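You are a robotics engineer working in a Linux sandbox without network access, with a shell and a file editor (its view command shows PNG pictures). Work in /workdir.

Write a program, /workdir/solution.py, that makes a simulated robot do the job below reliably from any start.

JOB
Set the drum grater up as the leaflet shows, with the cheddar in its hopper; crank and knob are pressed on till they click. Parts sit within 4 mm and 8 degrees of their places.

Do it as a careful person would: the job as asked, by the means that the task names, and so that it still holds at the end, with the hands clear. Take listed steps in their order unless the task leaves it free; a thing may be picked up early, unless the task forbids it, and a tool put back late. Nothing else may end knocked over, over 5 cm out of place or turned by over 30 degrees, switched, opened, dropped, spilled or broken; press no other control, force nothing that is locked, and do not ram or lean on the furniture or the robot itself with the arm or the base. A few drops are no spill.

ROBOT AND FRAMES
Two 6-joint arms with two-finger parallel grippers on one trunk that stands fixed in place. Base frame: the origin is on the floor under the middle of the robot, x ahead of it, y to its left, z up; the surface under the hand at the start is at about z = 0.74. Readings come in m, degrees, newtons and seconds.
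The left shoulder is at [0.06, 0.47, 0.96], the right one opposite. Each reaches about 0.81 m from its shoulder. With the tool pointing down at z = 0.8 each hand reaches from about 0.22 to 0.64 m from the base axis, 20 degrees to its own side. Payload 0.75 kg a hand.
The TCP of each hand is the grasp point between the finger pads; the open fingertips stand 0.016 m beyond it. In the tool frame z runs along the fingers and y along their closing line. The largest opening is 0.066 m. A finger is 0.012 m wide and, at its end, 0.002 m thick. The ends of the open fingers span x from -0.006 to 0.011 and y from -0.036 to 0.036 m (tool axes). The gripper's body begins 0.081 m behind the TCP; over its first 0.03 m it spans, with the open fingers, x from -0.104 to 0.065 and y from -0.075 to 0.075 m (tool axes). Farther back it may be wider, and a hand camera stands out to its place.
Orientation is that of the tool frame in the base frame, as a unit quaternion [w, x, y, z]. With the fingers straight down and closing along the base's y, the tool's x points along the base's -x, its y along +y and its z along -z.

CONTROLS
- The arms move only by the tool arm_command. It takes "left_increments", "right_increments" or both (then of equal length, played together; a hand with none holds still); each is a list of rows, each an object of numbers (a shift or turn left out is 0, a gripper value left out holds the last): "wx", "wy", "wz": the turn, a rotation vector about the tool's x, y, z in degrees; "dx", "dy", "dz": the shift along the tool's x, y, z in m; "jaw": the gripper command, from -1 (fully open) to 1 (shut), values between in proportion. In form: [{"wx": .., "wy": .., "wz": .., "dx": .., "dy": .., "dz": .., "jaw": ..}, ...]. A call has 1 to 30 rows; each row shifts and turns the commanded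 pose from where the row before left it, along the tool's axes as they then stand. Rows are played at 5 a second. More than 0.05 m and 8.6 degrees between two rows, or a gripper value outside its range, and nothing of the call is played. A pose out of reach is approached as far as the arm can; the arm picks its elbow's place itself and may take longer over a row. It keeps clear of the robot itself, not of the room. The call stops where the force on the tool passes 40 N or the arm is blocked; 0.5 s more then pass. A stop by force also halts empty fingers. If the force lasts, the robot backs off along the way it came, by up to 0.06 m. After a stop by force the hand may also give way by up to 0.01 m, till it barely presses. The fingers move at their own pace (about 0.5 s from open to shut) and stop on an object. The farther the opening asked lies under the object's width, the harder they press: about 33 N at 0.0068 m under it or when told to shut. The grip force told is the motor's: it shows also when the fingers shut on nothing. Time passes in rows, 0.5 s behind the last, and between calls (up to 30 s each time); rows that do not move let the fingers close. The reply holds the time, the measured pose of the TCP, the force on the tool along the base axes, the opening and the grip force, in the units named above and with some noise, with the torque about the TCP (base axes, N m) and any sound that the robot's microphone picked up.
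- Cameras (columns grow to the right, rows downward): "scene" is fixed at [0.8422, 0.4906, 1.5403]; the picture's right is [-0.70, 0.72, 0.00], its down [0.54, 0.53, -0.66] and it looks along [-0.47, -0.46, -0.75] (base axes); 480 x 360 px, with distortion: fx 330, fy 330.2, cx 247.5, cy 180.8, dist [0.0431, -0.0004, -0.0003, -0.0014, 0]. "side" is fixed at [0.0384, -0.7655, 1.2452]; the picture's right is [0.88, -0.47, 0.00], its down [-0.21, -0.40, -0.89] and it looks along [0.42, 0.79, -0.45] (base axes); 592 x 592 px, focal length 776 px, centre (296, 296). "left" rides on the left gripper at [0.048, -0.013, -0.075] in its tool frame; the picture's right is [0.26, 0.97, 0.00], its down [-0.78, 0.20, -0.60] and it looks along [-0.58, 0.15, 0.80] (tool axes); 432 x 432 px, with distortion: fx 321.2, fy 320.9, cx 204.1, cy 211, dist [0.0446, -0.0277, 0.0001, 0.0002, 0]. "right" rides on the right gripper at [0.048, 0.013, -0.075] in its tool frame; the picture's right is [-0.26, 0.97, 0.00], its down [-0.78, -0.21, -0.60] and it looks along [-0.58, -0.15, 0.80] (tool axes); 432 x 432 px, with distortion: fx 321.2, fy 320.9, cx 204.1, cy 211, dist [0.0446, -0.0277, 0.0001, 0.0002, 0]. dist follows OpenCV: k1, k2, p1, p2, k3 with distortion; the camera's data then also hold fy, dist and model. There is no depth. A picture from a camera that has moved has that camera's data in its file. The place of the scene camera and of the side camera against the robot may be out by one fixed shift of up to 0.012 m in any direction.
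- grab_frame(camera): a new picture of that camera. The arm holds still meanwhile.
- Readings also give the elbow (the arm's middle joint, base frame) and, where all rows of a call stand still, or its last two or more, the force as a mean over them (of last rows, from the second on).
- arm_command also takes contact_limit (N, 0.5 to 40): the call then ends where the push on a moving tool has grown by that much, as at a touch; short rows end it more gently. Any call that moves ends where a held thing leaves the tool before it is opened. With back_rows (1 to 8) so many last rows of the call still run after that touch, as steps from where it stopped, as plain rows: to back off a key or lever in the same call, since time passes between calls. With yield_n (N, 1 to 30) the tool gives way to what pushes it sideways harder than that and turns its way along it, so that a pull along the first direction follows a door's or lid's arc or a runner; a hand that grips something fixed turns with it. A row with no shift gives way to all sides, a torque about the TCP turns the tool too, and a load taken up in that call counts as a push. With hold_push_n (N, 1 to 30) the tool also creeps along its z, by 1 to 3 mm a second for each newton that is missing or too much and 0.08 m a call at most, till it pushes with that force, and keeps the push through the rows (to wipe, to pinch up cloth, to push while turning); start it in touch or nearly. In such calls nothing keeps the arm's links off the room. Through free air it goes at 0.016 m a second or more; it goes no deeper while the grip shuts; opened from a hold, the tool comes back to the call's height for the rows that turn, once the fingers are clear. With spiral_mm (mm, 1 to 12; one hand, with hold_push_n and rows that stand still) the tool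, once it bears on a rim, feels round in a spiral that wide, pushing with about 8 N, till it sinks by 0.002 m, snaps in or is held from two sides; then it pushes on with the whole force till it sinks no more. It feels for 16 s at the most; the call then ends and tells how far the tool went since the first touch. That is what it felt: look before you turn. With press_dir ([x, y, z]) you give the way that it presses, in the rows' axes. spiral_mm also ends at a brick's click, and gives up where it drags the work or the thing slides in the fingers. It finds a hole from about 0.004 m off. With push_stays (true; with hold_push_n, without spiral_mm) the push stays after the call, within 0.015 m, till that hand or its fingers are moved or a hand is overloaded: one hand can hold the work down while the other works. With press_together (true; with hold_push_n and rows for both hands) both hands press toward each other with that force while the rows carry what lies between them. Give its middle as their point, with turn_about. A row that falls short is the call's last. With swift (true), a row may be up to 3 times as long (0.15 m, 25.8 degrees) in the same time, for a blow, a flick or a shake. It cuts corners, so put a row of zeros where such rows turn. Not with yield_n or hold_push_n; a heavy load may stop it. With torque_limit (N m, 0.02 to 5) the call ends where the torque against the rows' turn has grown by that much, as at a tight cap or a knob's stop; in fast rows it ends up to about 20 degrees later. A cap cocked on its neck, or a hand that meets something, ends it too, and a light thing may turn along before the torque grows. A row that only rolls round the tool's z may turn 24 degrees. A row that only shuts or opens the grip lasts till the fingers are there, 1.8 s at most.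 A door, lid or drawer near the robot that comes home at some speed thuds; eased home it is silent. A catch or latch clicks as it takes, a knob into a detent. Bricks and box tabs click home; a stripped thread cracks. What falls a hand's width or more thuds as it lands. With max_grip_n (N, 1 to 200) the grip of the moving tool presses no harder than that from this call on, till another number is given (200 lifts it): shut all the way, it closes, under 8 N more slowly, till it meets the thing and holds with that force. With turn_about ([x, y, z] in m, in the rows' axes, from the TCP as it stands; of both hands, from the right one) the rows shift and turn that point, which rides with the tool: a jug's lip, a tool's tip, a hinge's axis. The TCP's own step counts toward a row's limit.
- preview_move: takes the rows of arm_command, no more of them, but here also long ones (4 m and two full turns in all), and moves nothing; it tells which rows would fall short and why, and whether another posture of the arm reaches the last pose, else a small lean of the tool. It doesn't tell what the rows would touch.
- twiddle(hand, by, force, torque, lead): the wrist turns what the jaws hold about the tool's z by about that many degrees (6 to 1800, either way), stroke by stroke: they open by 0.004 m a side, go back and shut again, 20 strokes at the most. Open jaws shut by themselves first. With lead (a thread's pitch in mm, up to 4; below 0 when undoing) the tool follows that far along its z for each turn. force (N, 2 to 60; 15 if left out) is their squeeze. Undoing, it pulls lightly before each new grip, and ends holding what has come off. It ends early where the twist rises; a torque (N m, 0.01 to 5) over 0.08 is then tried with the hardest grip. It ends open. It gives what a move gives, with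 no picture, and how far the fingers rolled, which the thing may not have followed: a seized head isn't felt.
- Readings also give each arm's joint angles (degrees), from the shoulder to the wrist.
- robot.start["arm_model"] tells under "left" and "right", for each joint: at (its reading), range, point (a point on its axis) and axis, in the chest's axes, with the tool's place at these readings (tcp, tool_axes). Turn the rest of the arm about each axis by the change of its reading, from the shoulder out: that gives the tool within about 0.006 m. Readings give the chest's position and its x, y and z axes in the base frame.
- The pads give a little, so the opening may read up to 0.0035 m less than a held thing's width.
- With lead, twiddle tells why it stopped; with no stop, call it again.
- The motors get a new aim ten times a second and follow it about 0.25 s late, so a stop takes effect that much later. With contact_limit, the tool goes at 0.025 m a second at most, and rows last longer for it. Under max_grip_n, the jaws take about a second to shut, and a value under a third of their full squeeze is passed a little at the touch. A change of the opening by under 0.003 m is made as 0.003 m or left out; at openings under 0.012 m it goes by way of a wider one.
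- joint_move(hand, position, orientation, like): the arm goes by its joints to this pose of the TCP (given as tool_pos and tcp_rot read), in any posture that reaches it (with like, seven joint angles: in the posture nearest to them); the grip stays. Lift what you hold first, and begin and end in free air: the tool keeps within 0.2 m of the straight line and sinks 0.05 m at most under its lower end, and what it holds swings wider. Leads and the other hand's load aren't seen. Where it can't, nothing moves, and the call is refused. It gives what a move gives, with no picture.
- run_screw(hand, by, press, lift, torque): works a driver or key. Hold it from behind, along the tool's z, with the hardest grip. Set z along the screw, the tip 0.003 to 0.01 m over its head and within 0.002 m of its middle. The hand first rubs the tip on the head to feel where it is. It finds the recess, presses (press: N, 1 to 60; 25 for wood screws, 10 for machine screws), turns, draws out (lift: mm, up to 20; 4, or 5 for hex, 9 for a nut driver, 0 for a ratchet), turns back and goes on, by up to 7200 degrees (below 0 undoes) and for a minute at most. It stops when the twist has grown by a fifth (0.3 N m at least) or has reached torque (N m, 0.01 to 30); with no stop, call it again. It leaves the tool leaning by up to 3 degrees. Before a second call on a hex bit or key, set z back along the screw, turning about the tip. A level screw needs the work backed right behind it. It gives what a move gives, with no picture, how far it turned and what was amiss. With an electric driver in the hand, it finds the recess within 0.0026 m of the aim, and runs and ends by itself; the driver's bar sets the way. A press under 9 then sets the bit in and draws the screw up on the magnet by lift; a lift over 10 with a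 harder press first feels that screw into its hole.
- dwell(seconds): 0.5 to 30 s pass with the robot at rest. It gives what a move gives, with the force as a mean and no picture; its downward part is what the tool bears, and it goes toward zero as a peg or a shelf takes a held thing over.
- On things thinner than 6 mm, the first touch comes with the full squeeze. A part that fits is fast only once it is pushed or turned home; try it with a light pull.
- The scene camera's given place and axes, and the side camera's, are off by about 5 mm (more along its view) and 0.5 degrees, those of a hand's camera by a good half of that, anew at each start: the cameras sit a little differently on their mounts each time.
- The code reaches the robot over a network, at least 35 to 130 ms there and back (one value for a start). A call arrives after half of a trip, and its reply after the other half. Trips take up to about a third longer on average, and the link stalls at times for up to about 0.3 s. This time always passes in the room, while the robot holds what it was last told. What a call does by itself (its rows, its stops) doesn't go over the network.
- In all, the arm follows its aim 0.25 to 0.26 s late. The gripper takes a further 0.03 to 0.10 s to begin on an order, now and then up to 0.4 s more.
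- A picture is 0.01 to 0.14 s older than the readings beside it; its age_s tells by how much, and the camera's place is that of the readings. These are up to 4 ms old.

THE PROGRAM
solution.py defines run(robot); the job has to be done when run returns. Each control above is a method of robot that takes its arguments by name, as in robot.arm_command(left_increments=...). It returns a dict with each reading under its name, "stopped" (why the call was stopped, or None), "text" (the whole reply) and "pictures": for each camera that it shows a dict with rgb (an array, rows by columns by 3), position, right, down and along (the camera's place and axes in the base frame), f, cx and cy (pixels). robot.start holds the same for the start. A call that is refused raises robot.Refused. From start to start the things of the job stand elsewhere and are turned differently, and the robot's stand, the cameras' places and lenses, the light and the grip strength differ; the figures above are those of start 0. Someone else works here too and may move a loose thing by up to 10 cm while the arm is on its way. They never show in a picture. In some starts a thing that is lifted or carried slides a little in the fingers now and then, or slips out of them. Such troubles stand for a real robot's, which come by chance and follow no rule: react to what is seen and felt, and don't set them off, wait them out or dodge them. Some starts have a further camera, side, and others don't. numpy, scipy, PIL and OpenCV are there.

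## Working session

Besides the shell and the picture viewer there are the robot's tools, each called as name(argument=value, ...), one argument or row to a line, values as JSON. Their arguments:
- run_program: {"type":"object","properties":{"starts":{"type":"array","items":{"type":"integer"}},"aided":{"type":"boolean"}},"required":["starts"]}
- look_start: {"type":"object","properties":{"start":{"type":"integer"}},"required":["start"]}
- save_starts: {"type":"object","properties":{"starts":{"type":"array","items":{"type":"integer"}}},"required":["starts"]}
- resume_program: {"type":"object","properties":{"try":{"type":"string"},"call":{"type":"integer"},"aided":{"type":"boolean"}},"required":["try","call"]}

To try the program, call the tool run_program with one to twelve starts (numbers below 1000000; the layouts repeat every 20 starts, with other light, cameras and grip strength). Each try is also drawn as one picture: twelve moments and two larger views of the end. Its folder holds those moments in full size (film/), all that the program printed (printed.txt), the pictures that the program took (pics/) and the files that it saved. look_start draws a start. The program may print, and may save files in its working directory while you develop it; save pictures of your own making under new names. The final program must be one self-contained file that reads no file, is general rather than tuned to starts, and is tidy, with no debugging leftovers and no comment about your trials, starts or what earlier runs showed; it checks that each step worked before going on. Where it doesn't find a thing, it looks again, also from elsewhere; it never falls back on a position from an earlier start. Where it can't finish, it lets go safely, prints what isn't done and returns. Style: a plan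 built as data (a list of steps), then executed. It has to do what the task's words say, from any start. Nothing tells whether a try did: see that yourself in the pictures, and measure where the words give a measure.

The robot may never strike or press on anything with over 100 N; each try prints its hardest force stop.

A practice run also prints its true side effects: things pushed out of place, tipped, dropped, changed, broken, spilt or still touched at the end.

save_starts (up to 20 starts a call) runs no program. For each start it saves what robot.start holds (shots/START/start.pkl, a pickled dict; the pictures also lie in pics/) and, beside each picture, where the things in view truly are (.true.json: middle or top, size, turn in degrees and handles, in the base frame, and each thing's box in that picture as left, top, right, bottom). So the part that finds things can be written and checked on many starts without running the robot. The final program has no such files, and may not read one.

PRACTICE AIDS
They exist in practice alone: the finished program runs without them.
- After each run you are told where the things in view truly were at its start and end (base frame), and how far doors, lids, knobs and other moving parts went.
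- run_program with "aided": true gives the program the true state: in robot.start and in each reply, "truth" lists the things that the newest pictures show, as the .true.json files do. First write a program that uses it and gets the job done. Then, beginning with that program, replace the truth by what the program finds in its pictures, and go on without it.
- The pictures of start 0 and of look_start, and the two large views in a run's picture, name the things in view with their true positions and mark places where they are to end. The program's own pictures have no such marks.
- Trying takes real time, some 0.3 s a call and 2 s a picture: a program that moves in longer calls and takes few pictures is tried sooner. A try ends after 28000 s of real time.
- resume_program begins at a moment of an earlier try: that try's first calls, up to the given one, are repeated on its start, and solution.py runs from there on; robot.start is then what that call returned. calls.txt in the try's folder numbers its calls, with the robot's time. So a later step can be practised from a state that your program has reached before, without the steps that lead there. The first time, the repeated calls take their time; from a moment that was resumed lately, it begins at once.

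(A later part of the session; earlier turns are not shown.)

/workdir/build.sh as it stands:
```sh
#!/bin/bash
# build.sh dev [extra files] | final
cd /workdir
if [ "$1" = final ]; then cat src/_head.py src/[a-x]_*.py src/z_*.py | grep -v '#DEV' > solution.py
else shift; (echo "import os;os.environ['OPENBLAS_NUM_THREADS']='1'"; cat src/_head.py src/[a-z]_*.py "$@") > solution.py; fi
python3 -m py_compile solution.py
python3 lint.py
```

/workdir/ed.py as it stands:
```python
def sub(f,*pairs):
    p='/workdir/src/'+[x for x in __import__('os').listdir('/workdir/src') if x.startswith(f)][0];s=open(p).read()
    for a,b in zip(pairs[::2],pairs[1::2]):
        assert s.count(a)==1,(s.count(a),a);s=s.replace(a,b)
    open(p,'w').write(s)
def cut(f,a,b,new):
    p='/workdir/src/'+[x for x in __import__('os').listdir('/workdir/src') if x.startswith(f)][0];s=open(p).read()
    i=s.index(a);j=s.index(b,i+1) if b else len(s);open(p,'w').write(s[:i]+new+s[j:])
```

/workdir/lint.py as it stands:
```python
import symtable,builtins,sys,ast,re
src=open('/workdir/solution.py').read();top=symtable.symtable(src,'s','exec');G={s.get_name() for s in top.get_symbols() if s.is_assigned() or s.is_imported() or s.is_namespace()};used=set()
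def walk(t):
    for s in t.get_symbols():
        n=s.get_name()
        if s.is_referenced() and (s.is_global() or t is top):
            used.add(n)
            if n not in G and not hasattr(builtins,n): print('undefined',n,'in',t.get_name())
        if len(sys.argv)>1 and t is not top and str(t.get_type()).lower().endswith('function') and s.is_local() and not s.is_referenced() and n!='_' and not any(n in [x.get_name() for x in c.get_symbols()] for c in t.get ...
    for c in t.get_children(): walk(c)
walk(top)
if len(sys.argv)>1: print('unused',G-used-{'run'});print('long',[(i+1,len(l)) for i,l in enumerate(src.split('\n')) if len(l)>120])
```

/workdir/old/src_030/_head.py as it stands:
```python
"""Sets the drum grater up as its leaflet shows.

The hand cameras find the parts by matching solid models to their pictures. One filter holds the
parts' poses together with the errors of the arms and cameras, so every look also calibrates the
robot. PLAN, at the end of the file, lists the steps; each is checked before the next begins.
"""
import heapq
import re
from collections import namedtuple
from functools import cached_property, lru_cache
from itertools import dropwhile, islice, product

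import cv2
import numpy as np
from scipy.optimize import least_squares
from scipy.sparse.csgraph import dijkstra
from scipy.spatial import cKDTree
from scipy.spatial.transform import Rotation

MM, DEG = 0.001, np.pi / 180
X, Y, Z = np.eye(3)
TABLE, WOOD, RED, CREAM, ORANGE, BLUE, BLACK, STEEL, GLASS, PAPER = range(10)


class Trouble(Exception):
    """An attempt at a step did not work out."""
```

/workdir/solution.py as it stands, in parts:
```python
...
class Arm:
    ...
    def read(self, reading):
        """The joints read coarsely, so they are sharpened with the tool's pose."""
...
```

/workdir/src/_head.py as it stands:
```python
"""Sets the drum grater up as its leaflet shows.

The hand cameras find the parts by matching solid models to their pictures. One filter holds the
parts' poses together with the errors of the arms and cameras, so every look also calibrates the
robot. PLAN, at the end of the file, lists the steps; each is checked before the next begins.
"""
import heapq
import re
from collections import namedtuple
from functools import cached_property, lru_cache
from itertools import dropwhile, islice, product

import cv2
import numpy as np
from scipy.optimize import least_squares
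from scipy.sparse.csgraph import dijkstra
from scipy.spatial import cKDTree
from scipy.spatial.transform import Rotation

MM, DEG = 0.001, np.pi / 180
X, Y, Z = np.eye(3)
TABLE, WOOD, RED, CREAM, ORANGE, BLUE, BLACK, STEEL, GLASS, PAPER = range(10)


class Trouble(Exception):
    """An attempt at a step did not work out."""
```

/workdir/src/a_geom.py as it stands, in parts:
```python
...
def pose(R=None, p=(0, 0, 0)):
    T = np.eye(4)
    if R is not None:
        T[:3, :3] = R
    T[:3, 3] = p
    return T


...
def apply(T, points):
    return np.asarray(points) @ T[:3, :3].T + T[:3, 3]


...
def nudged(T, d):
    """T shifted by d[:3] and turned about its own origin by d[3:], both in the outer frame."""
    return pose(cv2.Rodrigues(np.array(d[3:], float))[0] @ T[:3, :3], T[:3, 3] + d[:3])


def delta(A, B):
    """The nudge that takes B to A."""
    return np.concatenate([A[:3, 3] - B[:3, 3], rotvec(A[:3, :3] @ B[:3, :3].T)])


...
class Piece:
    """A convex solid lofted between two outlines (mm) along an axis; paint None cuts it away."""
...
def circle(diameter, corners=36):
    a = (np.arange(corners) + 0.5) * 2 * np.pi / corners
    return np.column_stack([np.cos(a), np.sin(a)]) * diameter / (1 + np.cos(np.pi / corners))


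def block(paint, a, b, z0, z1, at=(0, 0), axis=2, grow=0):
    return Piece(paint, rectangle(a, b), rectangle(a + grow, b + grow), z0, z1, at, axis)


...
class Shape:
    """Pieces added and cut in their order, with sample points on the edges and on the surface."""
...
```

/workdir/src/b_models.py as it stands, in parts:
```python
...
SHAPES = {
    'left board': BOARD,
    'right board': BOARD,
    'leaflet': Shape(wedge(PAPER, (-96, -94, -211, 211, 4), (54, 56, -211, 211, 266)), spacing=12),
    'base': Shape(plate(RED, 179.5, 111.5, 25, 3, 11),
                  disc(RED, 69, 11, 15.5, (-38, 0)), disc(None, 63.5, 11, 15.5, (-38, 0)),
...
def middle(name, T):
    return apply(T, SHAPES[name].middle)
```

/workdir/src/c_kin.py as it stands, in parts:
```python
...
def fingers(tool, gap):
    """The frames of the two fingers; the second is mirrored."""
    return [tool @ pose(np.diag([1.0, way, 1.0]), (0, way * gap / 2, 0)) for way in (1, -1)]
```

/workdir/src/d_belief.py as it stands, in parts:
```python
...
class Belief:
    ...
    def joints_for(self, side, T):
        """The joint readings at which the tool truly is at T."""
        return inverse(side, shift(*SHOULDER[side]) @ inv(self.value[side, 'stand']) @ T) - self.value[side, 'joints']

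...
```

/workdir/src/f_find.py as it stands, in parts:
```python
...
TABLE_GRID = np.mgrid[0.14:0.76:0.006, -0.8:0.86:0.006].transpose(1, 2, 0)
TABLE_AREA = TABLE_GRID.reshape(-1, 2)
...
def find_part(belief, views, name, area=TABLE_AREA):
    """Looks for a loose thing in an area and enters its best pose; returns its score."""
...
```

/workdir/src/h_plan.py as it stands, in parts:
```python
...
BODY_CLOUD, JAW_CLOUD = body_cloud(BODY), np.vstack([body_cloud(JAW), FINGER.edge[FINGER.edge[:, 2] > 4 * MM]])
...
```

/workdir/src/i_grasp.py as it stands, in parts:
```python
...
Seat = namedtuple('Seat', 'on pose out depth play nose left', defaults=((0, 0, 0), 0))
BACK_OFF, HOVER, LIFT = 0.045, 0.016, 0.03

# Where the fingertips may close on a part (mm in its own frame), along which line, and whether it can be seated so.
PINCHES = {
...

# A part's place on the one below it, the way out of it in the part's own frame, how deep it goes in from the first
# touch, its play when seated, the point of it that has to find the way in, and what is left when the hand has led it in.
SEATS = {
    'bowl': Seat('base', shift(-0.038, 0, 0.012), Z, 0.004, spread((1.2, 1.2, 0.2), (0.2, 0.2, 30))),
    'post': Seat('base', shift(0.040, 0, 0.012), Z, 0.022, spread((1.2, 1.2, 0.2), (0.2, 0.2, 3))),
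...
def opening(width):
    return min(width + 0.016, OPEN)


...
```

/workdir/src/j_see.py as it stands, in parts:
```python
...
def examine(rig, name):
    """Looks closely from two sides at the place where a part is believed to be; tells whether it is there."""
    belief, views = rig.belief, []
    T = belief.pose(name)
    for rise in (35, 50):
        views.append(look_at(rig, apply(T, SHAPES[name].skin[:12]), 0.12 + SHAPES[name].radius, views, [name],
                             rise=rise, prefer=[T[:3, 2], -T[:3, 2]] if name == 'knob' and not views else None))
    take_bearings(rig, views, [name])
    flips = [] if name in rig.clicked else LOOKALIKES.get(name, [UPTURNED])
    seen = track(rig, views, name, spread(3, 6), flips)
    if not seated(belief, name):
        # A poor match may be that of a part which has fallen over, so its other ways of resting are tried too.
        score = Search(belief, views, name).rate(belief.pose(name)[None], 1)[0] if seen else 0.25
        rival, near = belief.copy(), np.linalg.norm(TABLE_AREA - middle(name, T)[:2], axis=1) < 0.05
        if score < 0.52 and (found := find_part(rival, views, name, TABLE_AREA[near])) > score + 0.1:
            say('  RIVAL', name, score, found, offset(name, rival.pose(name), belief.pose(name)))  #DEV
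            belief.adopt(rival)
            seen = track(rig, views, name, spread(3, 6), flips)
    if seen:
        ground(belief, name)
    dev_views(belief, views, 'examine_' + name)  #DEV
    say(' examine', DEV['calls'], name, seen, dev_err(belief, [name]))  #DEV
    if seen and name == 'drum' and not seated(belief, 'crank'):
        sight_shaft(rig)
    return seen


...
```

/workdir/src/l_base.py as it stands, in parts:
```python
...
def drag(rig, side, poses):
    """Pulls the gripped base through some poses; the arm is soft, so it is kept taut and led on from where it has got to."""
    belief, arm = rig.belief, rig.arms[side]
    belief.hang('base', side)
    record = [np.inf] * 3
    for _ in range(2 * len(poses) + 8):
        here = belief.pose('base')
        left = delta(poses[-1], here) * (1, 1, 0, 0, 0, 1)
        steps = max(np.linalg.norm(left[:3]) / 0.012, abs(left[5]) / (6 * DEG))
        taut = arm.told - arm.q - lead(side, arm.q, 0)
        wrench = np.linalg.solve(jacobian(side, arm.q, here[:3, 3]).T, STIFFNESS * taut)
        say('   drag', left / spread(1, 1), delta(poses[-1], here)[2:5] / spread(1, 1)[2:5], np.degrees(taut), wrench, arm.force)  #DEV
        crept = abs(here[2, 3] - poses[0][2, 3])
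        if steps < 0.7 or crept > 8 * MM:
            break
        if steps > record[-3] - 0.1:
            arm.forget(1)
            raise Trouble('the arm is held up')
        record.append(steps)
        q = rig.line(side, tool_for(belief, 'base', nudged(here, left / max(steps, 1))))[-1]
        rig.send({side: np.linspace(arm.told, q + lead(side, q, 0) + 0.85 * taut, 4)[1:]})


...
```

```bash
cd /workdir && cat > lint2.py <<'EOF'
import ast,sys
src=open('solution.py').read();t=ast.parse(src)
for f in ast.walk(t):
    if isinstance(f,ast.FunctionDef):
        st={n.id for n in ast.walk(f) if isinstance(n,ast.Name) and isinstance(n.ctx,ast.Store)}|{a.arg for a in f.args.args}
        ld={n.id for n in ast.walk(f) if isinstance(n,ast.Name) and isinstance(n.ctx,ast.Load)}
        if st-ld-{'_','self'}: print('unused',f.name,st-ld-{'_','self'})
ld={n.id for n in ast.walk(t) if isinstance(n,ast.Name) and isinstance(n.ctx,ast.Load)}|{n.attr for n in ast.walk(t) if isinstance(n,ast.Attribute) and isinstance(n.ctx,ast.Load)}
print('defs',[f.name for f in ast.walk(t) if isinstance(f,(ast.FunctionDef,ast.ClassDef)) and f.name not in ld and not f.name.startswith('__')])
print('attrs',{n.attr for n in ast.walk(t) if isinstance(n,ast.Attribute) and isinstance(n.ctx,ast.Store)}-ld)
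print('globals',{n.id for s in t.body if isinstance(s,ast.Assign) for n in ast.walk(s) if isinstance(n,ast.Name) and isinstance(n.ctx,ast.Store)}-ld)
print('imports',[a.name for s in t.body if isinstance(s,(ast.Import,ast.ImportFrom)) for a in s.names if (a.asname or a.name) not in ld])
for i,l in enumerate(src.split('\n')):
    if len(l)>120: print(i+1,l)
EOF
python3 lint2.py; cat src/f_find.py | sed -n 1,104p;  sed -n 121,279p src/f_find.py
```

```text
unused examine {'found'}
unused drag {'wrench'}
defs []
attrs set()
globals set()
imports []
967     belief.table = np.array([TABLE_GRID[near, across.argmin()] + 0.012, (0.9, TABLE_GRID[0, across.argmax(), 1] - 0.012)])
1219     """The joints' step for each metre along a line. Every joint that moves adds scatter, so the way may slant a little."""
1307         path = self.belief.joints_for(side, np.array([nudged(here, delta(goal, here) * k / 4) @ play for k in (1, 2, 3, 4)]))
1357 STAND = Shape(Piece(BLACK, circle(260, 16), circle(260, 16), -600, 600, (750, 40), 1), block(BLACK, 400, 220, 700, 1500, (-180, 0)),
1547 # touch, its play when seated, the point of it that has to find the way in, and what is left when the hand has led it in.
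1585             hand = np.vstack([BODY_CLOUD] + [apply(T, JAW_CLOUD) for T in fingers(np.eye(4), opening(pinch.width * MM))])
1619     wishes = [middle(name, belief.pose(name))[:2]] + [(x, y * sign) for x, y in ((0.34, 0.3), (0.42, 0.5)) for sign in (1, -1)]
2077         options += [(costs[k], k, side, grasp) for k in range(1, count + 1) if costs[k] < np.inf and tools[0, 2, 2] < -0.5]
2087     """Pulls the gripped base through some poses; the arm is soft, so it is kept taut and led on from where it has got to."""
2117     clouds = {name: apply(belief.pose(name), SHAPES[name].edge) for name in RESTS if belief.parent.get(name, '') is None}
2237         """Tries the part at each narrow place till it passes, and lets go of it in its seat; else draws it out again."""
# ---------------------------------------------------------------- finding things

RANDOM = np.random.default_rng(0)
TABLE_GRID = np.mgrid[0.14:0.76:0.006, -0.8:0.86:0.006].transpose(1, 2, 0)
TABLE_AREA = TABLE_GRID.reshape(-1, 2)
SLABS = {'base': (RED, 0.090, 0.056, 0.025), 'left board': (WOOD, 0.135, 0.115, 0.012),
         'right board': (WOOD, 0.135, 0.115, 0.012)}


def beyond_slab(name, T, points):
    """How far each point lies outside the outline of a board or the base, seen from above."""
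    _, a, b, radius = SLABS[name]
    d = np.abs((points[..., :2] - T[:2, 3]) @ T[:2, :2]) - (a - radius, b - radius)
    return np.linalg.norm(np.maximum(d, 0), axis=-1) + np.minimum(d.max(-1), 0) - radius


def floor_under(belief, points):
    floor = np.full(points.shape[:-1], TABLE_TOP)
    for name in SLABS:
        if name in belief:
            floor[beyond_slab(name, belief.pose(name), points) < 0] = BOARD_TOP
    return floor


def on_table(x, y, yaw):
    return pose(hinge(2, yaw), (x, y, TABLE_TOP))


def find_slabs(belief, views):
    """Finds the boards and the base by their colours, and from their outlines the wrists' main errors."""
    votes, seen, rims = np.zeros((len(PALETTE), len(TABLE_AREA))), np.full(len(TABLE_AREA), 1.0), []
    for view in views:
        camera = belief.pose(view.camera, view.stances)
        kinds = np.array([TABLE, WOOD, RED, BLUE, BLACK])
        depth, paint = view.render(belief, SHAPES)
        likeliest = np.where(view.misfit[kinds].min(0) < 12, kinds[view.misfit[kinds].argmin(0)], BLACK)
        paint = np.where((paint == TABLE) & (depth < 0.8), likeliest, -1).reshape(view.size[::-1] // COARSE)
        uv = view.project(apply(inv(camera), np.c_[TABLE_AREA, np.full(len(seen), BOARD_TOP)]))
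        index = np.flatnonzero(view.shows(uv))
        found = paint[tuple((uv[index] / COARSE).astype(int).T[::-1])]
        votes[found[found >= 0], index[found >= 0]] += 1
        seen[index[found >= 0]] += 1
        table = cv2.dilate(cv2.erode(np.uint8(paint == TABLE), np.ones((3, 3))), np.ones((7, 7)))
        for colour in (WOOD, RED):
            area = cv2.morphologyEx(np.uint8(paint == colour), cv2.MORPH_OPEN, np.ones((4, 4)))
            rims.append((view, colour, view.grid[((area > cv2.erode(area, np.ones((3, 3)))) & (table > 0)).ravel()]))
    guesses = []
    for name, (colour, *_) in SLABS.items():
        way = {'left board': 1, 'right board': -1}.get(name, 0)
        share = (votes[colour] / seen * (way * (TABLE_AREA[:, 1] - 0.05) >= 0)).reshape(TABLE_GRID.shape[:2])
        patch, yaws = TABLE_GRID[:61, :61] - TABLE_GRID[30, 30], np.radians(np.arange(-180, 0, 6))
        stamps = [beyond_slab(name, on_table(0, 0, yaw), patch) < 0 for yaw in yaws]
        cover = np.array([cv2.filter2D(share, -1, stamp / stamp.sum(), borderType=0).ravel() for stamp in stamps])
        if cover.max() < 0.2:
            raise Trouble(f'the {name} is not in sight')
        yaw, cell = np.unravel_index(cover.argmax(), cover.shape)
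        guesses += [*TABLE_AREA[cell], yaws[yaw]]

    def misses(x, scale):
        for side, offsets in zip(SIDES, x[9:].reshape(2, 3)):
            belief.value[side, 'joints'] = np.r_[0, 0, 0, offsets]
        out = [x[9:] / (2 * DEG)]
        for view, colour, rays in rims:
            points = view.on_plane(belief.pose(view.camera, view.stances), TABLE_TOP + 6 * MM, rays)
            gaps = np.array([beyond_slab(name, on_table(*place), points)
                             for name, place in zip(SLABS, x[:9].reshape(3, 3)) if SLABS[name][0] == colour])
            gap = np.take_along_axis(gaps, np.abs(gaps).argmin(0)[None], 0)[0]
            out.append(gap / np.hypot(gap, scale))
        return np.concatenate(out)

    def fit(x):
        room = np.r_[[0.05, 0.05, 0.5] * 3, [0.15] * 6]
        bounds = (x - room, x + room)
        for scale in (0.02, 0.008):
            result = least_squares(misses, x, args=(scale,), bounds=bounds, x_scale=room, max_nfev=10)
            x = result.x
        return result

    best = fit(np.r_[guesses, np.zeros(6)])
    for k in (5, 8):
        best = min(best, fit(best.x + np.pi / 2 * np.eye(15)[k]), key=lambda result: result.cost)
    misses(best.x, 0.01)
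    for name, place in zip(SLABS, best.x[:9].reshape(3, 3)):
        belief.add(name, on_table(*place), spread((15, 15, 0.1), (0.02, 0.02, 4)))
    refine(belief, views, SLABS, (8, 5, 3, 2), learn=False)
    choose(belief, views, 'base', [belief.pose('base') @ pose(rot(2, a)) for a in (0, 180)],
           spread((5, 5, 0.1), (0.02, 0.02, 2)))


def find_table(belief, views):
    """Narrows the table's outline to where its colour shows."""
    votes, points = np.zeros(len(TABLE_AREA)), np.c_[TABLE_AREA, np.full(len(TABLE_AREA), TABLE_TOP)]
    for view in views:
        uv = view.project(apply(inv(belief.pose(view.camera, view.stances)), points))
        index = np.flatnonzero(view.shows(uv))
        cell = (uv[index] // COARSE).astype(int) @ (1, view.size[0] // COARSE)
        bright = view.rgb[uv[index, 1].astype(int), uv[index, 0].astype(int), 2] * view.gain[2] > 65
        votes[index] += (view.render(belief)[1][cell] == TABLE) * ((bright & (view.misfit[TABLE, cell] < 8)) - 0.5)
    votes = votes.reshape(TABLE_GRID.shape[:2])
    near = votes[:, 70:-70].sum(1).cumsum().argmin()
    across = votes[near:].sum(0).cumsum()
    belief.table = np.array([TABLE_GRID[near, across.argmin()] + 0.012, (0.9, TABLE_GRID[0, across.argmax(), 1] - 0.012)])


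class Search:
    """Rates many poses of one thing at a time against some views, by edges and colours."""

    def __init__(self, belief, views, name):
        self.belief, self.name, self.shape, self.scenes = belief, name, SHAPES[name], []
        for view in views:
            depth, paint = view.render(belief, [name])
            behind = np.where(paint >= 0, view.misfit[paint, np.arange(len(paint))], 2)
            evidence = np.tanh((np.minimum(behind, 10) - view.misfit) / 4).astype(np.float32)
            paint, ring = paint.reshape(view.size[::-1] // COARSE), np.ones((3, 3))
            plain = sum(cv2.erode(np.uint8(paint == colour), ring) for colour in (TABLE, WOOD)).ravel()
            self.scenes.append((view, inv(belief.pose(view.camera, view.stances)), depth, evidence, plain))

    def rate(self, poses, width):
        """Each pose's mean score, from about -1 to 1, over what shows of it."""
        shape, total, shown = self.shape, np.zeros(len(poses)), np.full(len(poses), 0.25)
        for view, to_camera, depth, evidence, plain in self.scenes:
            T = (to_camera @ poses).astype(np.float32)
            centre = T[:, :3, :3] @ shape.middle.astype(np.float32) + T[:, :3, 3]
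            index = np.flatnonzero(view.shows(view.project(centre), -60) & (centre[:, 2] < 0.55 + shape.radius))
            R, t = T[index, :3, :3], T[index, :3, 3:]
            aspect = (np.einsum('nij,ni->nj', R, centre[index]) @ ASPECTS.T).argmin(1)
            edges, skins = shape.aspects

            def place(points):
                points = R @ points.astype(np.float32).transpose(0, 2, 1)[aspect] + t
                return (*view.pixels(*points.transpose(1, 0, 2)), points[:, 2])

            def look_up(u, v, z):
                i, j = (np.clip(w + 0.5, 0, n - 1).astype(int) for w, n in zip((u, v), view.size.tolist()))
                cell = j // COARSE * (view.size[0] // COARSE) + i // COARSE
                return i, j, cell, (np.abs(i - u) < 1) & (np.abs(j - v) < 1) & (z < depth[cell] + 4 * MM)

            u, v, z = place(shape.edge[edges])
            u2, v2, _ = place(shape.edge[edges] + MM * shape.along[edges])
            way = np.round(np.arctan2(u2 - u, v - v2) * (BINS / np.pi)).astype(int) % BINS
            i, j, cell, seen = look_up(u, v, z)
            seen = seen * (0.4 + 0.6 * plain[cell])
            score, share = (seen * view.ridges(width)[way, j, i]).mean(1) / 120, seen.mean(1)
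            _, _, cell, seen = look_up(*place(shape.skin[skins]))
            score += 0.4 * share * (seen * evidence[shape.skin_paint[skins][aspect], cell]).sum(1) / (seen.sum(1) + 2)
            weight = 0.4 / np.maximum(centre[index, 2], 0.12)
            total[index] += weight * score
            shown[index] += weight * share
        return total / shown

    def settled(self, R, xy):
        """Poses of the thing turned by R, its middle over xy, lowered till it touches what is under it."""
        hull = np.vstack([self.shape.corners[::1 + len(self.shape.corners) // 80],
                          self.shape.edge[::1 + len(self.shape.edge) // 60]]) - self.shape.middle
        points = hull @ R.transpose(0, 2, 1)
        points[..., :2] += xy[:, None]
        floor = floor_under(self.belief, points)
        return stacked(R, np.c_[xy, (floor - points[..., 2]).max(1)] - R @ self.shape.middle)

    def spots(self, area, count):
        """The places in an area where colours and unexplained edges speak most for the thing."""
        total, shown = np.zeros(len(area)), np.full(len(area), 0.5)
        points = np.c_[area, floor_under(self.belief, area) + 0.5 * self.shape.radius]
        paints, counts = np.unique(self.shape.skin_paint, return_counts=True)
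        for view, to_camera, depth, evidence, plain in self.scenes:
            columns, rows = view.size // COARSE
            busy = cv2.resize(view.ridges(3).max(0).astype(np.float32) / 120, (columns, rows)).ravel() * plain
            image = busy + 0.7 * counts / counts.sum() @ evidence[paints]
            image = cv2.GaussianBlur(np.maximum(image, 0).reshape(rows, columns), (0, 0), 3)
            local = apply(to_camera, points)
            uv = view.project(local)
            index = np.flatnonzero(view.shows(uv) & (local[:, 2] < 0.65))
            cell = (uv[index] // COARSE).astype(int) @ (1, columns)
            seen = local[index, 2] < depth[cell] + 0.01
            total[index] += seen * np.sqrt(image.ravel()[cell])
            shown[index] += seen
        promise = total / shown
        self.promise = promise.copy()  #DEV
        for _ in range(count):
            if promise.max() > 0.65 * np.max(total / shown):
                spot = area[promise.argmax()]
                promise[np.linalg.norm(area - spot, axis=1) < 0.025] = 0
                yield spot

    def resting(self, spot):
        """The best pose, with its score, for each way in which the thing may rest or lean near a spot."""
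        for rest, lean in product(RESTS[self.name], (0, 0.25)):
            def poses(x):
                R = Rotation.from_rotvec(x[:, 3:] @ np.eye(3)[:2]) * Rotation.from_rotvec(x[:, 2:3] * Z)
                return self.settled(R.as_matrix() @ rest, x[:, :2])

            x = RANDOM.normal(size=(1000, 5)) * (8 * MM, 8 * MM, 9, lean, lean) + (*spot, 0, 0, 0)
            stride = np.array([4 * MM, 4 * MM, 8 * MM / self.shape.radius, lean / 2, lean / 2])
            for keep, width in ((20, 3), (12, 3), (8, 3), (4, 3), (3, 1), (2, 1)):
                x = x[np.argsort(-self.rate(poses(x), width))[:keep]]
                x = np.vstack([x, np.repeat(x, 240 // keep, 0) + RANDOM.normal(size=(240, 5)) * stride])
                stride *= 0.7
            scores = self.rate(poses(x), 1)
            yield scores.max() - 0.1 * lean, poses(x)[scores.argmax()]

    def near(self, T, cov):
        """The best pose within a covariance (of twists at the thing's middle) round T, with its score."""
        values, axes = np.linalg.eigh(cov)
        root, centre = adjoint(pose(T[:3, :3])) @ axes * np.sqrt(np.maximum(values, 0)), middle(self.name, T)

        def poses(x):
            d = x @ root.T
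            R = Rotation.from_rotvec(d[:, 3:]).as_matrix() @ T[:3, :3]
            return stacked(R, centre + d[:, :3] - R @ self.shape.middle)

        x, stride = RANDOM.normal(size=(2500, 6)) * RANDOM.uniform(0, 1.5, (2500, 1)), 0.4
        for keep, width in ((40, 3), (20, 3), (10, 3), (5, 1), (2, 1), (1, 1)):
            scores = self.rate(poses(x), width) - 0.004 * (x ** 2).sum(1)
            x = x[np.argsort(-scores)[:keep]]
            x = np.vstack([x, np.repeat(x, 600 // keep, 0) + RANDOM.normal(size=(600, 6)) * stride])
            stride *= 0.6
        return scores.max(), poses(x[:1])[0]


def find_leaflet(belief, views):
    """Finds the leaflet, which faces the robot from behind the work."""
    search = Search(belief, views, 'leaflet')
    x, y, yaw = np.mgrid[0.56:0.82:0.01, -0.3:0.4:0.015, -0.36:0.37:0.06].reshape(3, -1)
    poses = stacked(Rotation.from_rotvec(yaw[:, None] * Z).as_matrix(), np.c_[x, y, np.full(len(x), TABLE_TOP)])
    sigma = spread((8, 8, 0.1), (0.02, 0.02, 2))
    found = [search.near(T, np.diag(sigma ** 2)) for T in poses[np.argsort(-search.rate(poses, 3))[:8]]]
    choose(belief, views, 'leaflet', [max(found, key=lambda pair: pair[0])[1]], sigma)


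def find_part(belief, views, name, area=TABLE_AREA):
    """Looks for a loose thing in an area and enters its best pose; returns its score."""
    belief.drop(name)
    search = Search(belief, views, name)
    found = []
    for spot in search.spots(area[belief.over_table(area, 0.01)], 6):
        found = sorted([*found, *search.resting(spot)], key=lambda pair: -pair[0])
        if found[0][0] > 0.62:
            break
    if not found:
        return 0
    found = sorted([*found, *search.resting(middle(name, found[0][1])[:2])], key=lambda pair: -pair[0])
    say('  found', name, np.array([f[0] for f in found[:4]]))  #DEV
    poses = []
    for score, T in found[:5]:
        if score > found[0][0] - 0.1:
            flips = [] if name in ('bowl', 'cheddar') else [rot(2 if name == 'barrel' else 0, 180)]
            poses += [T] + [T @ about(SHAPES[name].middle, R) for R in flips]
    choose(belief, views, name, poses, spread(3, 4), bonuses=0.5 * search.rate(np.array(poses), 3))
    return search.rate(belief.pose(name)[None], 1)[0]


def ground(belief, name):
    """Ties a thing to the level surface under it, if it is seen to rest flat on it."""
    T, shape = belief.pose(name), SHAPES[name]
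    up = max((rest[2] @ twin[:3, :3] for rest in RESTS[name] for twin in twins(name, 1)), key=lambda v: v @ T[2, :3])
    centre = middle(name, T)
    level = about(centre, cv2.Rodrigues(np.cross(T[:3, :3] @ up, Z))[0]) @ T
    level[2, 3] += floor_under(belief, centre[None])[0] - apply(level, shape.corners)[:, 2].min()
    if abs(middle(name, level)[2] - centre[2]) < 2.5 * MM and apart(level, T)[1] < 4:
        exact = abs(up[2]) > 0.99 or name in ('cheddar', 'post', 'hopper')
        belief.tie(name, level, shift(*centre), spread((99, 99, 0.2), (0.2, 0.2, 99)) * (1 if exact else 3))
```

```bash
cd /workdir && grep -n -A2 "^STAND" src/h_plan.py; cat > e.py <<'EOF'
from ed import *
sub('f_', '''    belief.table = np.array([TABLE_GRID[near, across.argmin()] + 0.012, (0.9, TABLE_GRID[0, across.argmax(), 1] - 0.012)])''',
'''    belief.table = np.array([TABLE_GRID[near, across.argmin()] + 0.012,
                             (0.9, TABLE_GRID[0, across.argmax(), 1] - 0.012)])''')
sub('g_', '''Every joint that moves adds scatter, so the way may slant a little."""''', '''Each joint that moves adds scatter, so the way may slant."""''',
'''        path = self.belief.joints_for(side, np.array([nudged(here, delta(goal, here) * k / 4) @ play for k in (1, 2, 3, 4)]))
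''', '''        tools = [nudged(here, delta(goal, here) * share) @ play for share in (0.25, 0.5, 0.75, 1)]
        path = self.belief.joints_for(side, np.array(tools))
''')
sub('i_', '''# A part's place on the one below it, the way out of it in the part's own frame, how deep it goes in from the first
# touch, its play when seated, the point of it that has to find the way in, and what is left when the hand has led it in.
''', '''# A part's place on the one below it, the way out of it in the part's own frame, how deep it goes in from the
# first touch, its play when seated, the point of it that has to find the way in, and how much of the way is left
# when the hand lets go.
''',
'''            hand = np.vstack([BODY_CLOUD] + [apply(T, JAW_CLOUD) for T in fingers(np.eye(4), opening(pinch.width * MM))])
''', '''            jaws = fingers(np.eye(4), opening(pinch.width * MM))
            hand = np.vstack([BODY_CLOUD] + [apply(T, JAW_CLOUD) for T in jaws])
''',
'''    wishes = [middle(name, belief.pose(name))[:2]] + [(x, y * sign) for x, y in ((0.34, 0.3), (0.42, 0.5)) for sign in (1, -1)]
''', '''    wishes = [middle(name, belief.pose(name))[:2], *EASY_REACH]
''',
'''BACK_OFF, HOVER, LIFT = 0.045, 0.016, 0.03
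''', '''BACK_OFF, HOVER, LIFT = 0.045, 0.016, 0.03
EASY_REACH = [(0.34, 0.3), (0.34, -0.3), (0.42, 0.5), (0.42, -0.5)]
''')
sub('l_', '''        options += [(costs[k], k, side, grasp) for k in range(1, count + 1) if costs[k] < np.inf and tools[0, 2, 2] < -0.5]
''', '''        if tools[0, 2, 2] < -0.5:
            options += [(costs[k], k, side, grasp) for k in range(1, count + 1) if costs[k] < np.inf]
''',
'''"""Pulls the gripped base through some poses; the arm is soft, so it is kept taut and led on from where it has got to."""''',
'''"""Pulls the gripped base through some poses; the soft arm is kept taut and led on from where it has got to."""''',
'''STIFFNESS * taut)
''', '''STIFFNESS * taut)  #DEV
''',
'''    clouds = {name: apply(belief.pose(name), SHAPES[name].edge) for name in RESTS if belief.parent.get(name, '') is None}
''', '''    clouds = {name: apply(belief.pose(name), SHAPES[name].edge)
              for name in RESTS if name in belief and belief.parent[name] is None}
''')
sub('m_', '''"""Tries the part at each narrow place till it passes, and lets go of it in its seat; else draws it out again."""''',
'''"""Tries the part at each narrow place till it passes, and lets go of it in its seat; else draws it out."""''')
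sub('j_', '''(found := find_part(rival, views, name, TABLE_AREA[near])) > score''', '''find_part(rival, views, name, TABLE_AREA[near]) > score''',
"name, score, found, offset", "name, score, offset")
EOF
python3 e.py; cat src/h_plan.py
```

```text
15:STAND = Shape(Piece(BLACK, circle(260, 16), circle(260, 16), -600, 600, (750, 40), 1), block(BLACK, 400, 220, 700, 1500, (-180, 0)),
16-              block(BLACK, 200, 220, 700, 1000, (60, 470)), block(BLACK, 200, 220, 700, 1000, (60, -470)), spacing=200)
17-TIP = np.array([3.45, 0, 13.5]) * MM
# ---------------------------------------------------------------- keeping clear

def body_cloud(shape):
    return np.vstack([shape.corners, shape.edge, shape.skin])


BODY = Shape(wedge(BLACK, (-32, 30, -75, 75, -125), (-32, 30, -75, 75, -81)),
             wedge(BLACK, (30, 66, -26, 26, -104), (40, 66, -26, 26, -66)),
             wedge(BLACK, (-104, -30, -23, 23, -158), (-104, -55, -23, 23, -102)),
             wedge(BLACK, (-34, 34, -32, 32, -225), (-34, 34, -32, 32, -125)), spacing=12)
JAW = Shape(wedge(BLACK, (-23, 21, 5.4, 26, -45), (-1.5, 8.4, 0, 2, 16.5)),
            wedge(BLACK, (-30, 32, 2, 32, -81), (-24, 30, 4, 28, -43)), spacing=5)
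BODY_CLOUD, JAW_CLOUD = body_cloud(BODY), np.vstack([body_cloud(JAW), FINGER.edge[FINGER.edge[:, 2] > 4 * MM]])
EASEL = Shape(wedge(PAPER, (-101, 100, -216, 216, 0), (51, 60, -216, 216, 268)), spacing=50)
STAND = Shape(Piece(BLACK, circle(260, 16), circle(260, 16), -600, 600, (750, 40), 1), block(BLACK, 400, 220, 700, 1500, (-180, 0)),
              block(BLACK, 200, 220, 700, 1000, (60, 470)), block(BLACK, 200, 220, 700, 1000, (60, -470)), spacing=200)
TIP = np.array([3.45, 0, 13.5]) * MM
HOME = np.radians([5, -28, 110, 0, 88, 0])


def forearm(side, q):
    return np.linspace(*linkage(side, q)[2][2:4], 12)


class Room:
    """What one arm has to keep clear of."""

    def __init__(self, belief, side, without=(), ahead=()):
        """Ahead are postures that the other arm is yet to pass through."""
        self.belief, self.side, self.limb = belief, side, None
        self.floor = 0 if 'table' in without else TABLE_TOP
        solids = {name: (EASEL if name == 'leaflet' else SHAPES[name], belief.pose(name))
                  for name in belief.things if name not in without and belief.carrier(name) != side}
        if 'stand' not in without:
            solids['stand'] = STAND, np.eye(4)
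        if OTHER[side] not in without:
            q, gap, _ = belief.stances[OTHER[side]]
            tools = [belief.tool_at(OTHER[side], q) for q in (q, *ahead)]
            solids.update(enumerate([(BODY, T) for T in tools] + [(JAW, U) for T in tools for U in fingers(T, gap)]))
            self.limb = cKDTree(np.vstack([forearm(OTHER[side], q) for q in (q, *ahead)]))
        self.solids = {name: (shape, inv(T), apply(T, shape.middle)) for name, (shape, T) in solids.items()}
        held = [apply(inv(belief.pose(side)) @ belief.pose(name), SHAPES[name].edge[::3])
                for name in belief.things if belief.carrier(name) == side and name not in without]
        self.load = np.vstack([np.zeros((0, 3))] + held)

    def distances(self, points, far=0.04):
        out = np.minimum(points[:, 2] - self.floor, far)
        for shape, to_solid, centre in self.solids.values():
            near = np.flatnonzero(((points - centre) ** 2).sum(1) < (shape.radius + far) ** 2)
            if len(near):
                out[near] = np.minimum(out[near], shape.distance(apply(to_solid, points[near])))
        if self.limb:
            out = np.minimum(out, self.limb.query(points, distance_upper_bound=0.14)[0] - 0.045)
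        return out

    def margin(self, tool, gap):
        """The fingers' and the load's least distance from anything; the gripper's body has to keep further off."""
        jaws = np.vstack([apply(T, JAW_CLOUD) for T in fingers(tool, gap)] + [apply(tool, self.load)])
        return min(self.distances(jaws).min(), self.distances(apply(tool, BODY_CLOUD)).min() - 6 * MM)

    def margin_at(self, q, gap):
        return min(self.distances(forearm(self.side, q), 0.09).min() - 0.05,
                   self.margin(self.belief.tool_at(self.side, q), gap))

    def in_sight(self, eye, points, without=()):
        seen = np.ones(len(points), bool)
        for name, (shape, to_solid, _) in self.solids.items():
            if name not in without:
                seen &= ~shape.hides(apply(to_solid, eye), apply(to_solid, points))
        return seen

    def route(self, start, goal, gap, berth=0.025):
        """Joint waypoints from start to goal that keep a wide berth, as far as the two ends let them, or None."""
        ends = [(self.belief.tool_at(self.side, q), self.margin_at(q, gap)) for q in (start, goal)]

        def free(q):
            tool = self.belief.tool_at(self.side, q)
            wanted = min(margin - 2 * MM + 8 * berth * max(apart(tool, T)[0] - 0.01, 0) for T, margin in ends)
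            return self.margin_at(q, gap) > min(wanted, berth)

        @lru_cache(None)
        def passable(a, b):
            count = int(np.abs(stops[a] - stops[b]) @ (0.6, 0.6, 0.4, 0.2, 0.2, 0.1) / 0.02) + 2
            return all(map(free, RANDOM.permutation(np.linspace(stops[a], stops[b], count))))

        stops = [start, goal, HOME]
        if passable(0, 1):
            return [goal]
        for height in np.repeat((0.03, 0.06, 0.1, 0.15, 0.22), 6):
            for T, _ in ends:
                for away in (Z - T[:3, 2] * RANDOM.uniform(), -T[:3, 2]):
                    stops.append(self.belief.joints_for(self.side, moved(T, RANDOM.normal(away, 0.25) * height)))
            for share in (0, 0.5, 1):
                stops.append(start + (goal - start) * share + (RANDOM.normal(size=6) - (0, 2, 0, 0, 0, 0)) * height)
        stops = np.array(stops[:2] + [q for q in stops[2:] if allowed(q) and free(q)])
        lengths = np.linalg.norm((stops - stops[:, None]) * (2, 2, 1.5, 1, 1, 0.7), axis=2) + 0.1
        if len(self.load):
            places = np.array([forward(self.side, q)[:3, 3] for q in stops])
            excess = places[:, 2] - max(0.9, *places[:2, 2] + 0.03)
            lengths += 10 * np.maximum(excess, 0) + 2 * ~self.belief.over_table(places, 0.08)
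        for tried in range(250):
            chain = cheapest(lengths, [1])
            blocked = next((leg for leg in zip(chain, chain[1:]) if not passable(*leg)), None)
            if not blocked:
                return list(stops[chain[1:]]) or None
            lengths[blocked] = np.inf
            lengths[:, list(blocked)] += 0.05 + tried / 300
        return None


def cheapest(links, goals):
    """The cheapest chain of links from the first node to one of the goals; empty if there is none."""
    totals, before = dijkstra(np.where(np.isinf(links), 0, links), indices=0, return_predecessors=True)
    chain = [goal for goal in [min(goals, key=totals.__getitem__)] if totals[goal] < np.inf]
    while chain and chain[0]:
        chain.insert(0, before[chain[0]])
    return chain


def strain(q):
    """A cost that grows toward the stretched elbow, the straight wrist and the joints' limits."""
    room = np.minimum(q - LIMITS[:, 0], LIMITS[:, 1] - q) / np.radians([20, 15, 35, 30, 25, 20])
    return np.nan_to_num(2 * np.sum(np.maximum(1 - room, 0) ** 2, -1) + 0.1 * q[..., 3] ** 2, nan=np.inf)


def viewpoints(belief, side, points, distance, avoid=(), rise=45, prefer=None, without=(), ahead=()):
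    """Postures, the best first, in which a hand's camera sees some points from another side than the eyes to avoid."""
    room, centre = Room(belief, side, [name for name in without if name in SIDES], ahead), points.mean(0)
    here, gap, _ = belief.stances[side]
    sight = frame(MOUNT[side][:3, 3], MOUNT[side][:3, :3] @ (0, -0.2, 1), Y)
    reach, height, bearing, roll = np.mgrid[1:1.8:0.35, 10:90:15, 0:360:15, -40:41:40].reshape(4, -1)
    R = Rotation.from_euler('ZYZ', np.c_[bearing, 90 + height, roll], degrees=True).as_matrix()
    ways = -R[:, :, 2]
    eyes = centre + ways * distance * reach[:, None]
    q = belief.joints_for(side, stacked(R, eyes) @ inv(sight))
    costs = (strain(q) + (reach - 1) + ((height - rise) / 45) ** 2 + 0.2 * np.abs(np.nan_to_num(q) - here).max(1)
             + sum(4 * np.maximum(np.abs(ways @ unit(eye - centre)) - 0.4, 0) ** 2 for eye in avoid)
             + (0 if prefer is None else 3 * (1 - (ways @ np.transpose(prefer)).max(1)))
             + 2 * np.linalg.norm(eyes - SHOULDER[side], axis=1))
    checked = set()
    while costs[k := costs.argmin()] < np.inf:
        if k in checked:
            yield costs[k], side, q[k]
            costs[ways @ ways[k] > 0.8] = np.inf
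        elif room.margin_at(q[k], gap if len(room.load) else OPEN) > 0.028:
            costs[k] += 4 * (1 - room.in_sight(eyes[k], points, without).mean())
            checked.add(k)
        else:
            costs[k] = np.inf


def find_way(rig, side, q, width):
    """A clear way to a posture, or None; an idle other arm that is in the way goes home first."""
    if rig.crowded(side, q, 0.025) and not rig.send_home(OTHER[side]):
        return None
    for berth in (0.025, 0.02, 0.012, 0.012):
        if path := Room(rig.belief, side).route(rig.arms[side].q, q, width, berth):
            return path
        rig.send_home(OTHER[side])
    return None


def travel(rig, side, q, gap=None):
    path = not np.isnan(q).any() and find_way(rig, side, q, max(rig.arms[side].gap, gap or 0))
    if not path:
        raise Trouble('no clear way was found')
    rig.follow(side, path, gap=gap)


def aim(rig, sides, *target, **wishes):
    """Brings the handiest of some hands' cameras to bear on a target; returns that hand, or None."""
    options = heapq.merge(*(viewpoints(rig.belief, side, *target, **wishes) for side in sides), key=lambda o: o[0])
    for _, side, q in islice(options, 4):
        if path := find_way(rig, side, q, OPEN):
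            rig.follow(side, path, gap=OPEN)
            return side
    return None
```

```bash
cd /workdir && cat > e.py <<'EOF'
from ed import *
cut('h_', 'STAND = Shape(', 'TIP = np.array', '''STAND = Shape(Piece(BLACK, circle(260, 16), circle(260, 16), -600, 600, (750, 40), 1),
              block(BLACK, 400, 220, 700, 1500, (-180, 0)), block(BLACK, 200, 220, 700, 1000, (60, 470)),
              block(BLACK, 200, 220, 700, 1000, (60, -470)), spacing=200)
''')
EOF
python3 e.py; ./build.sh final; python3 lint2.py; ./build.sh dev; df -h /workdir | tail -1
```

```text
defs []
attrs set()
globals set()
imports []
/dev/vda        252G  9.0G   73G  12% /
```

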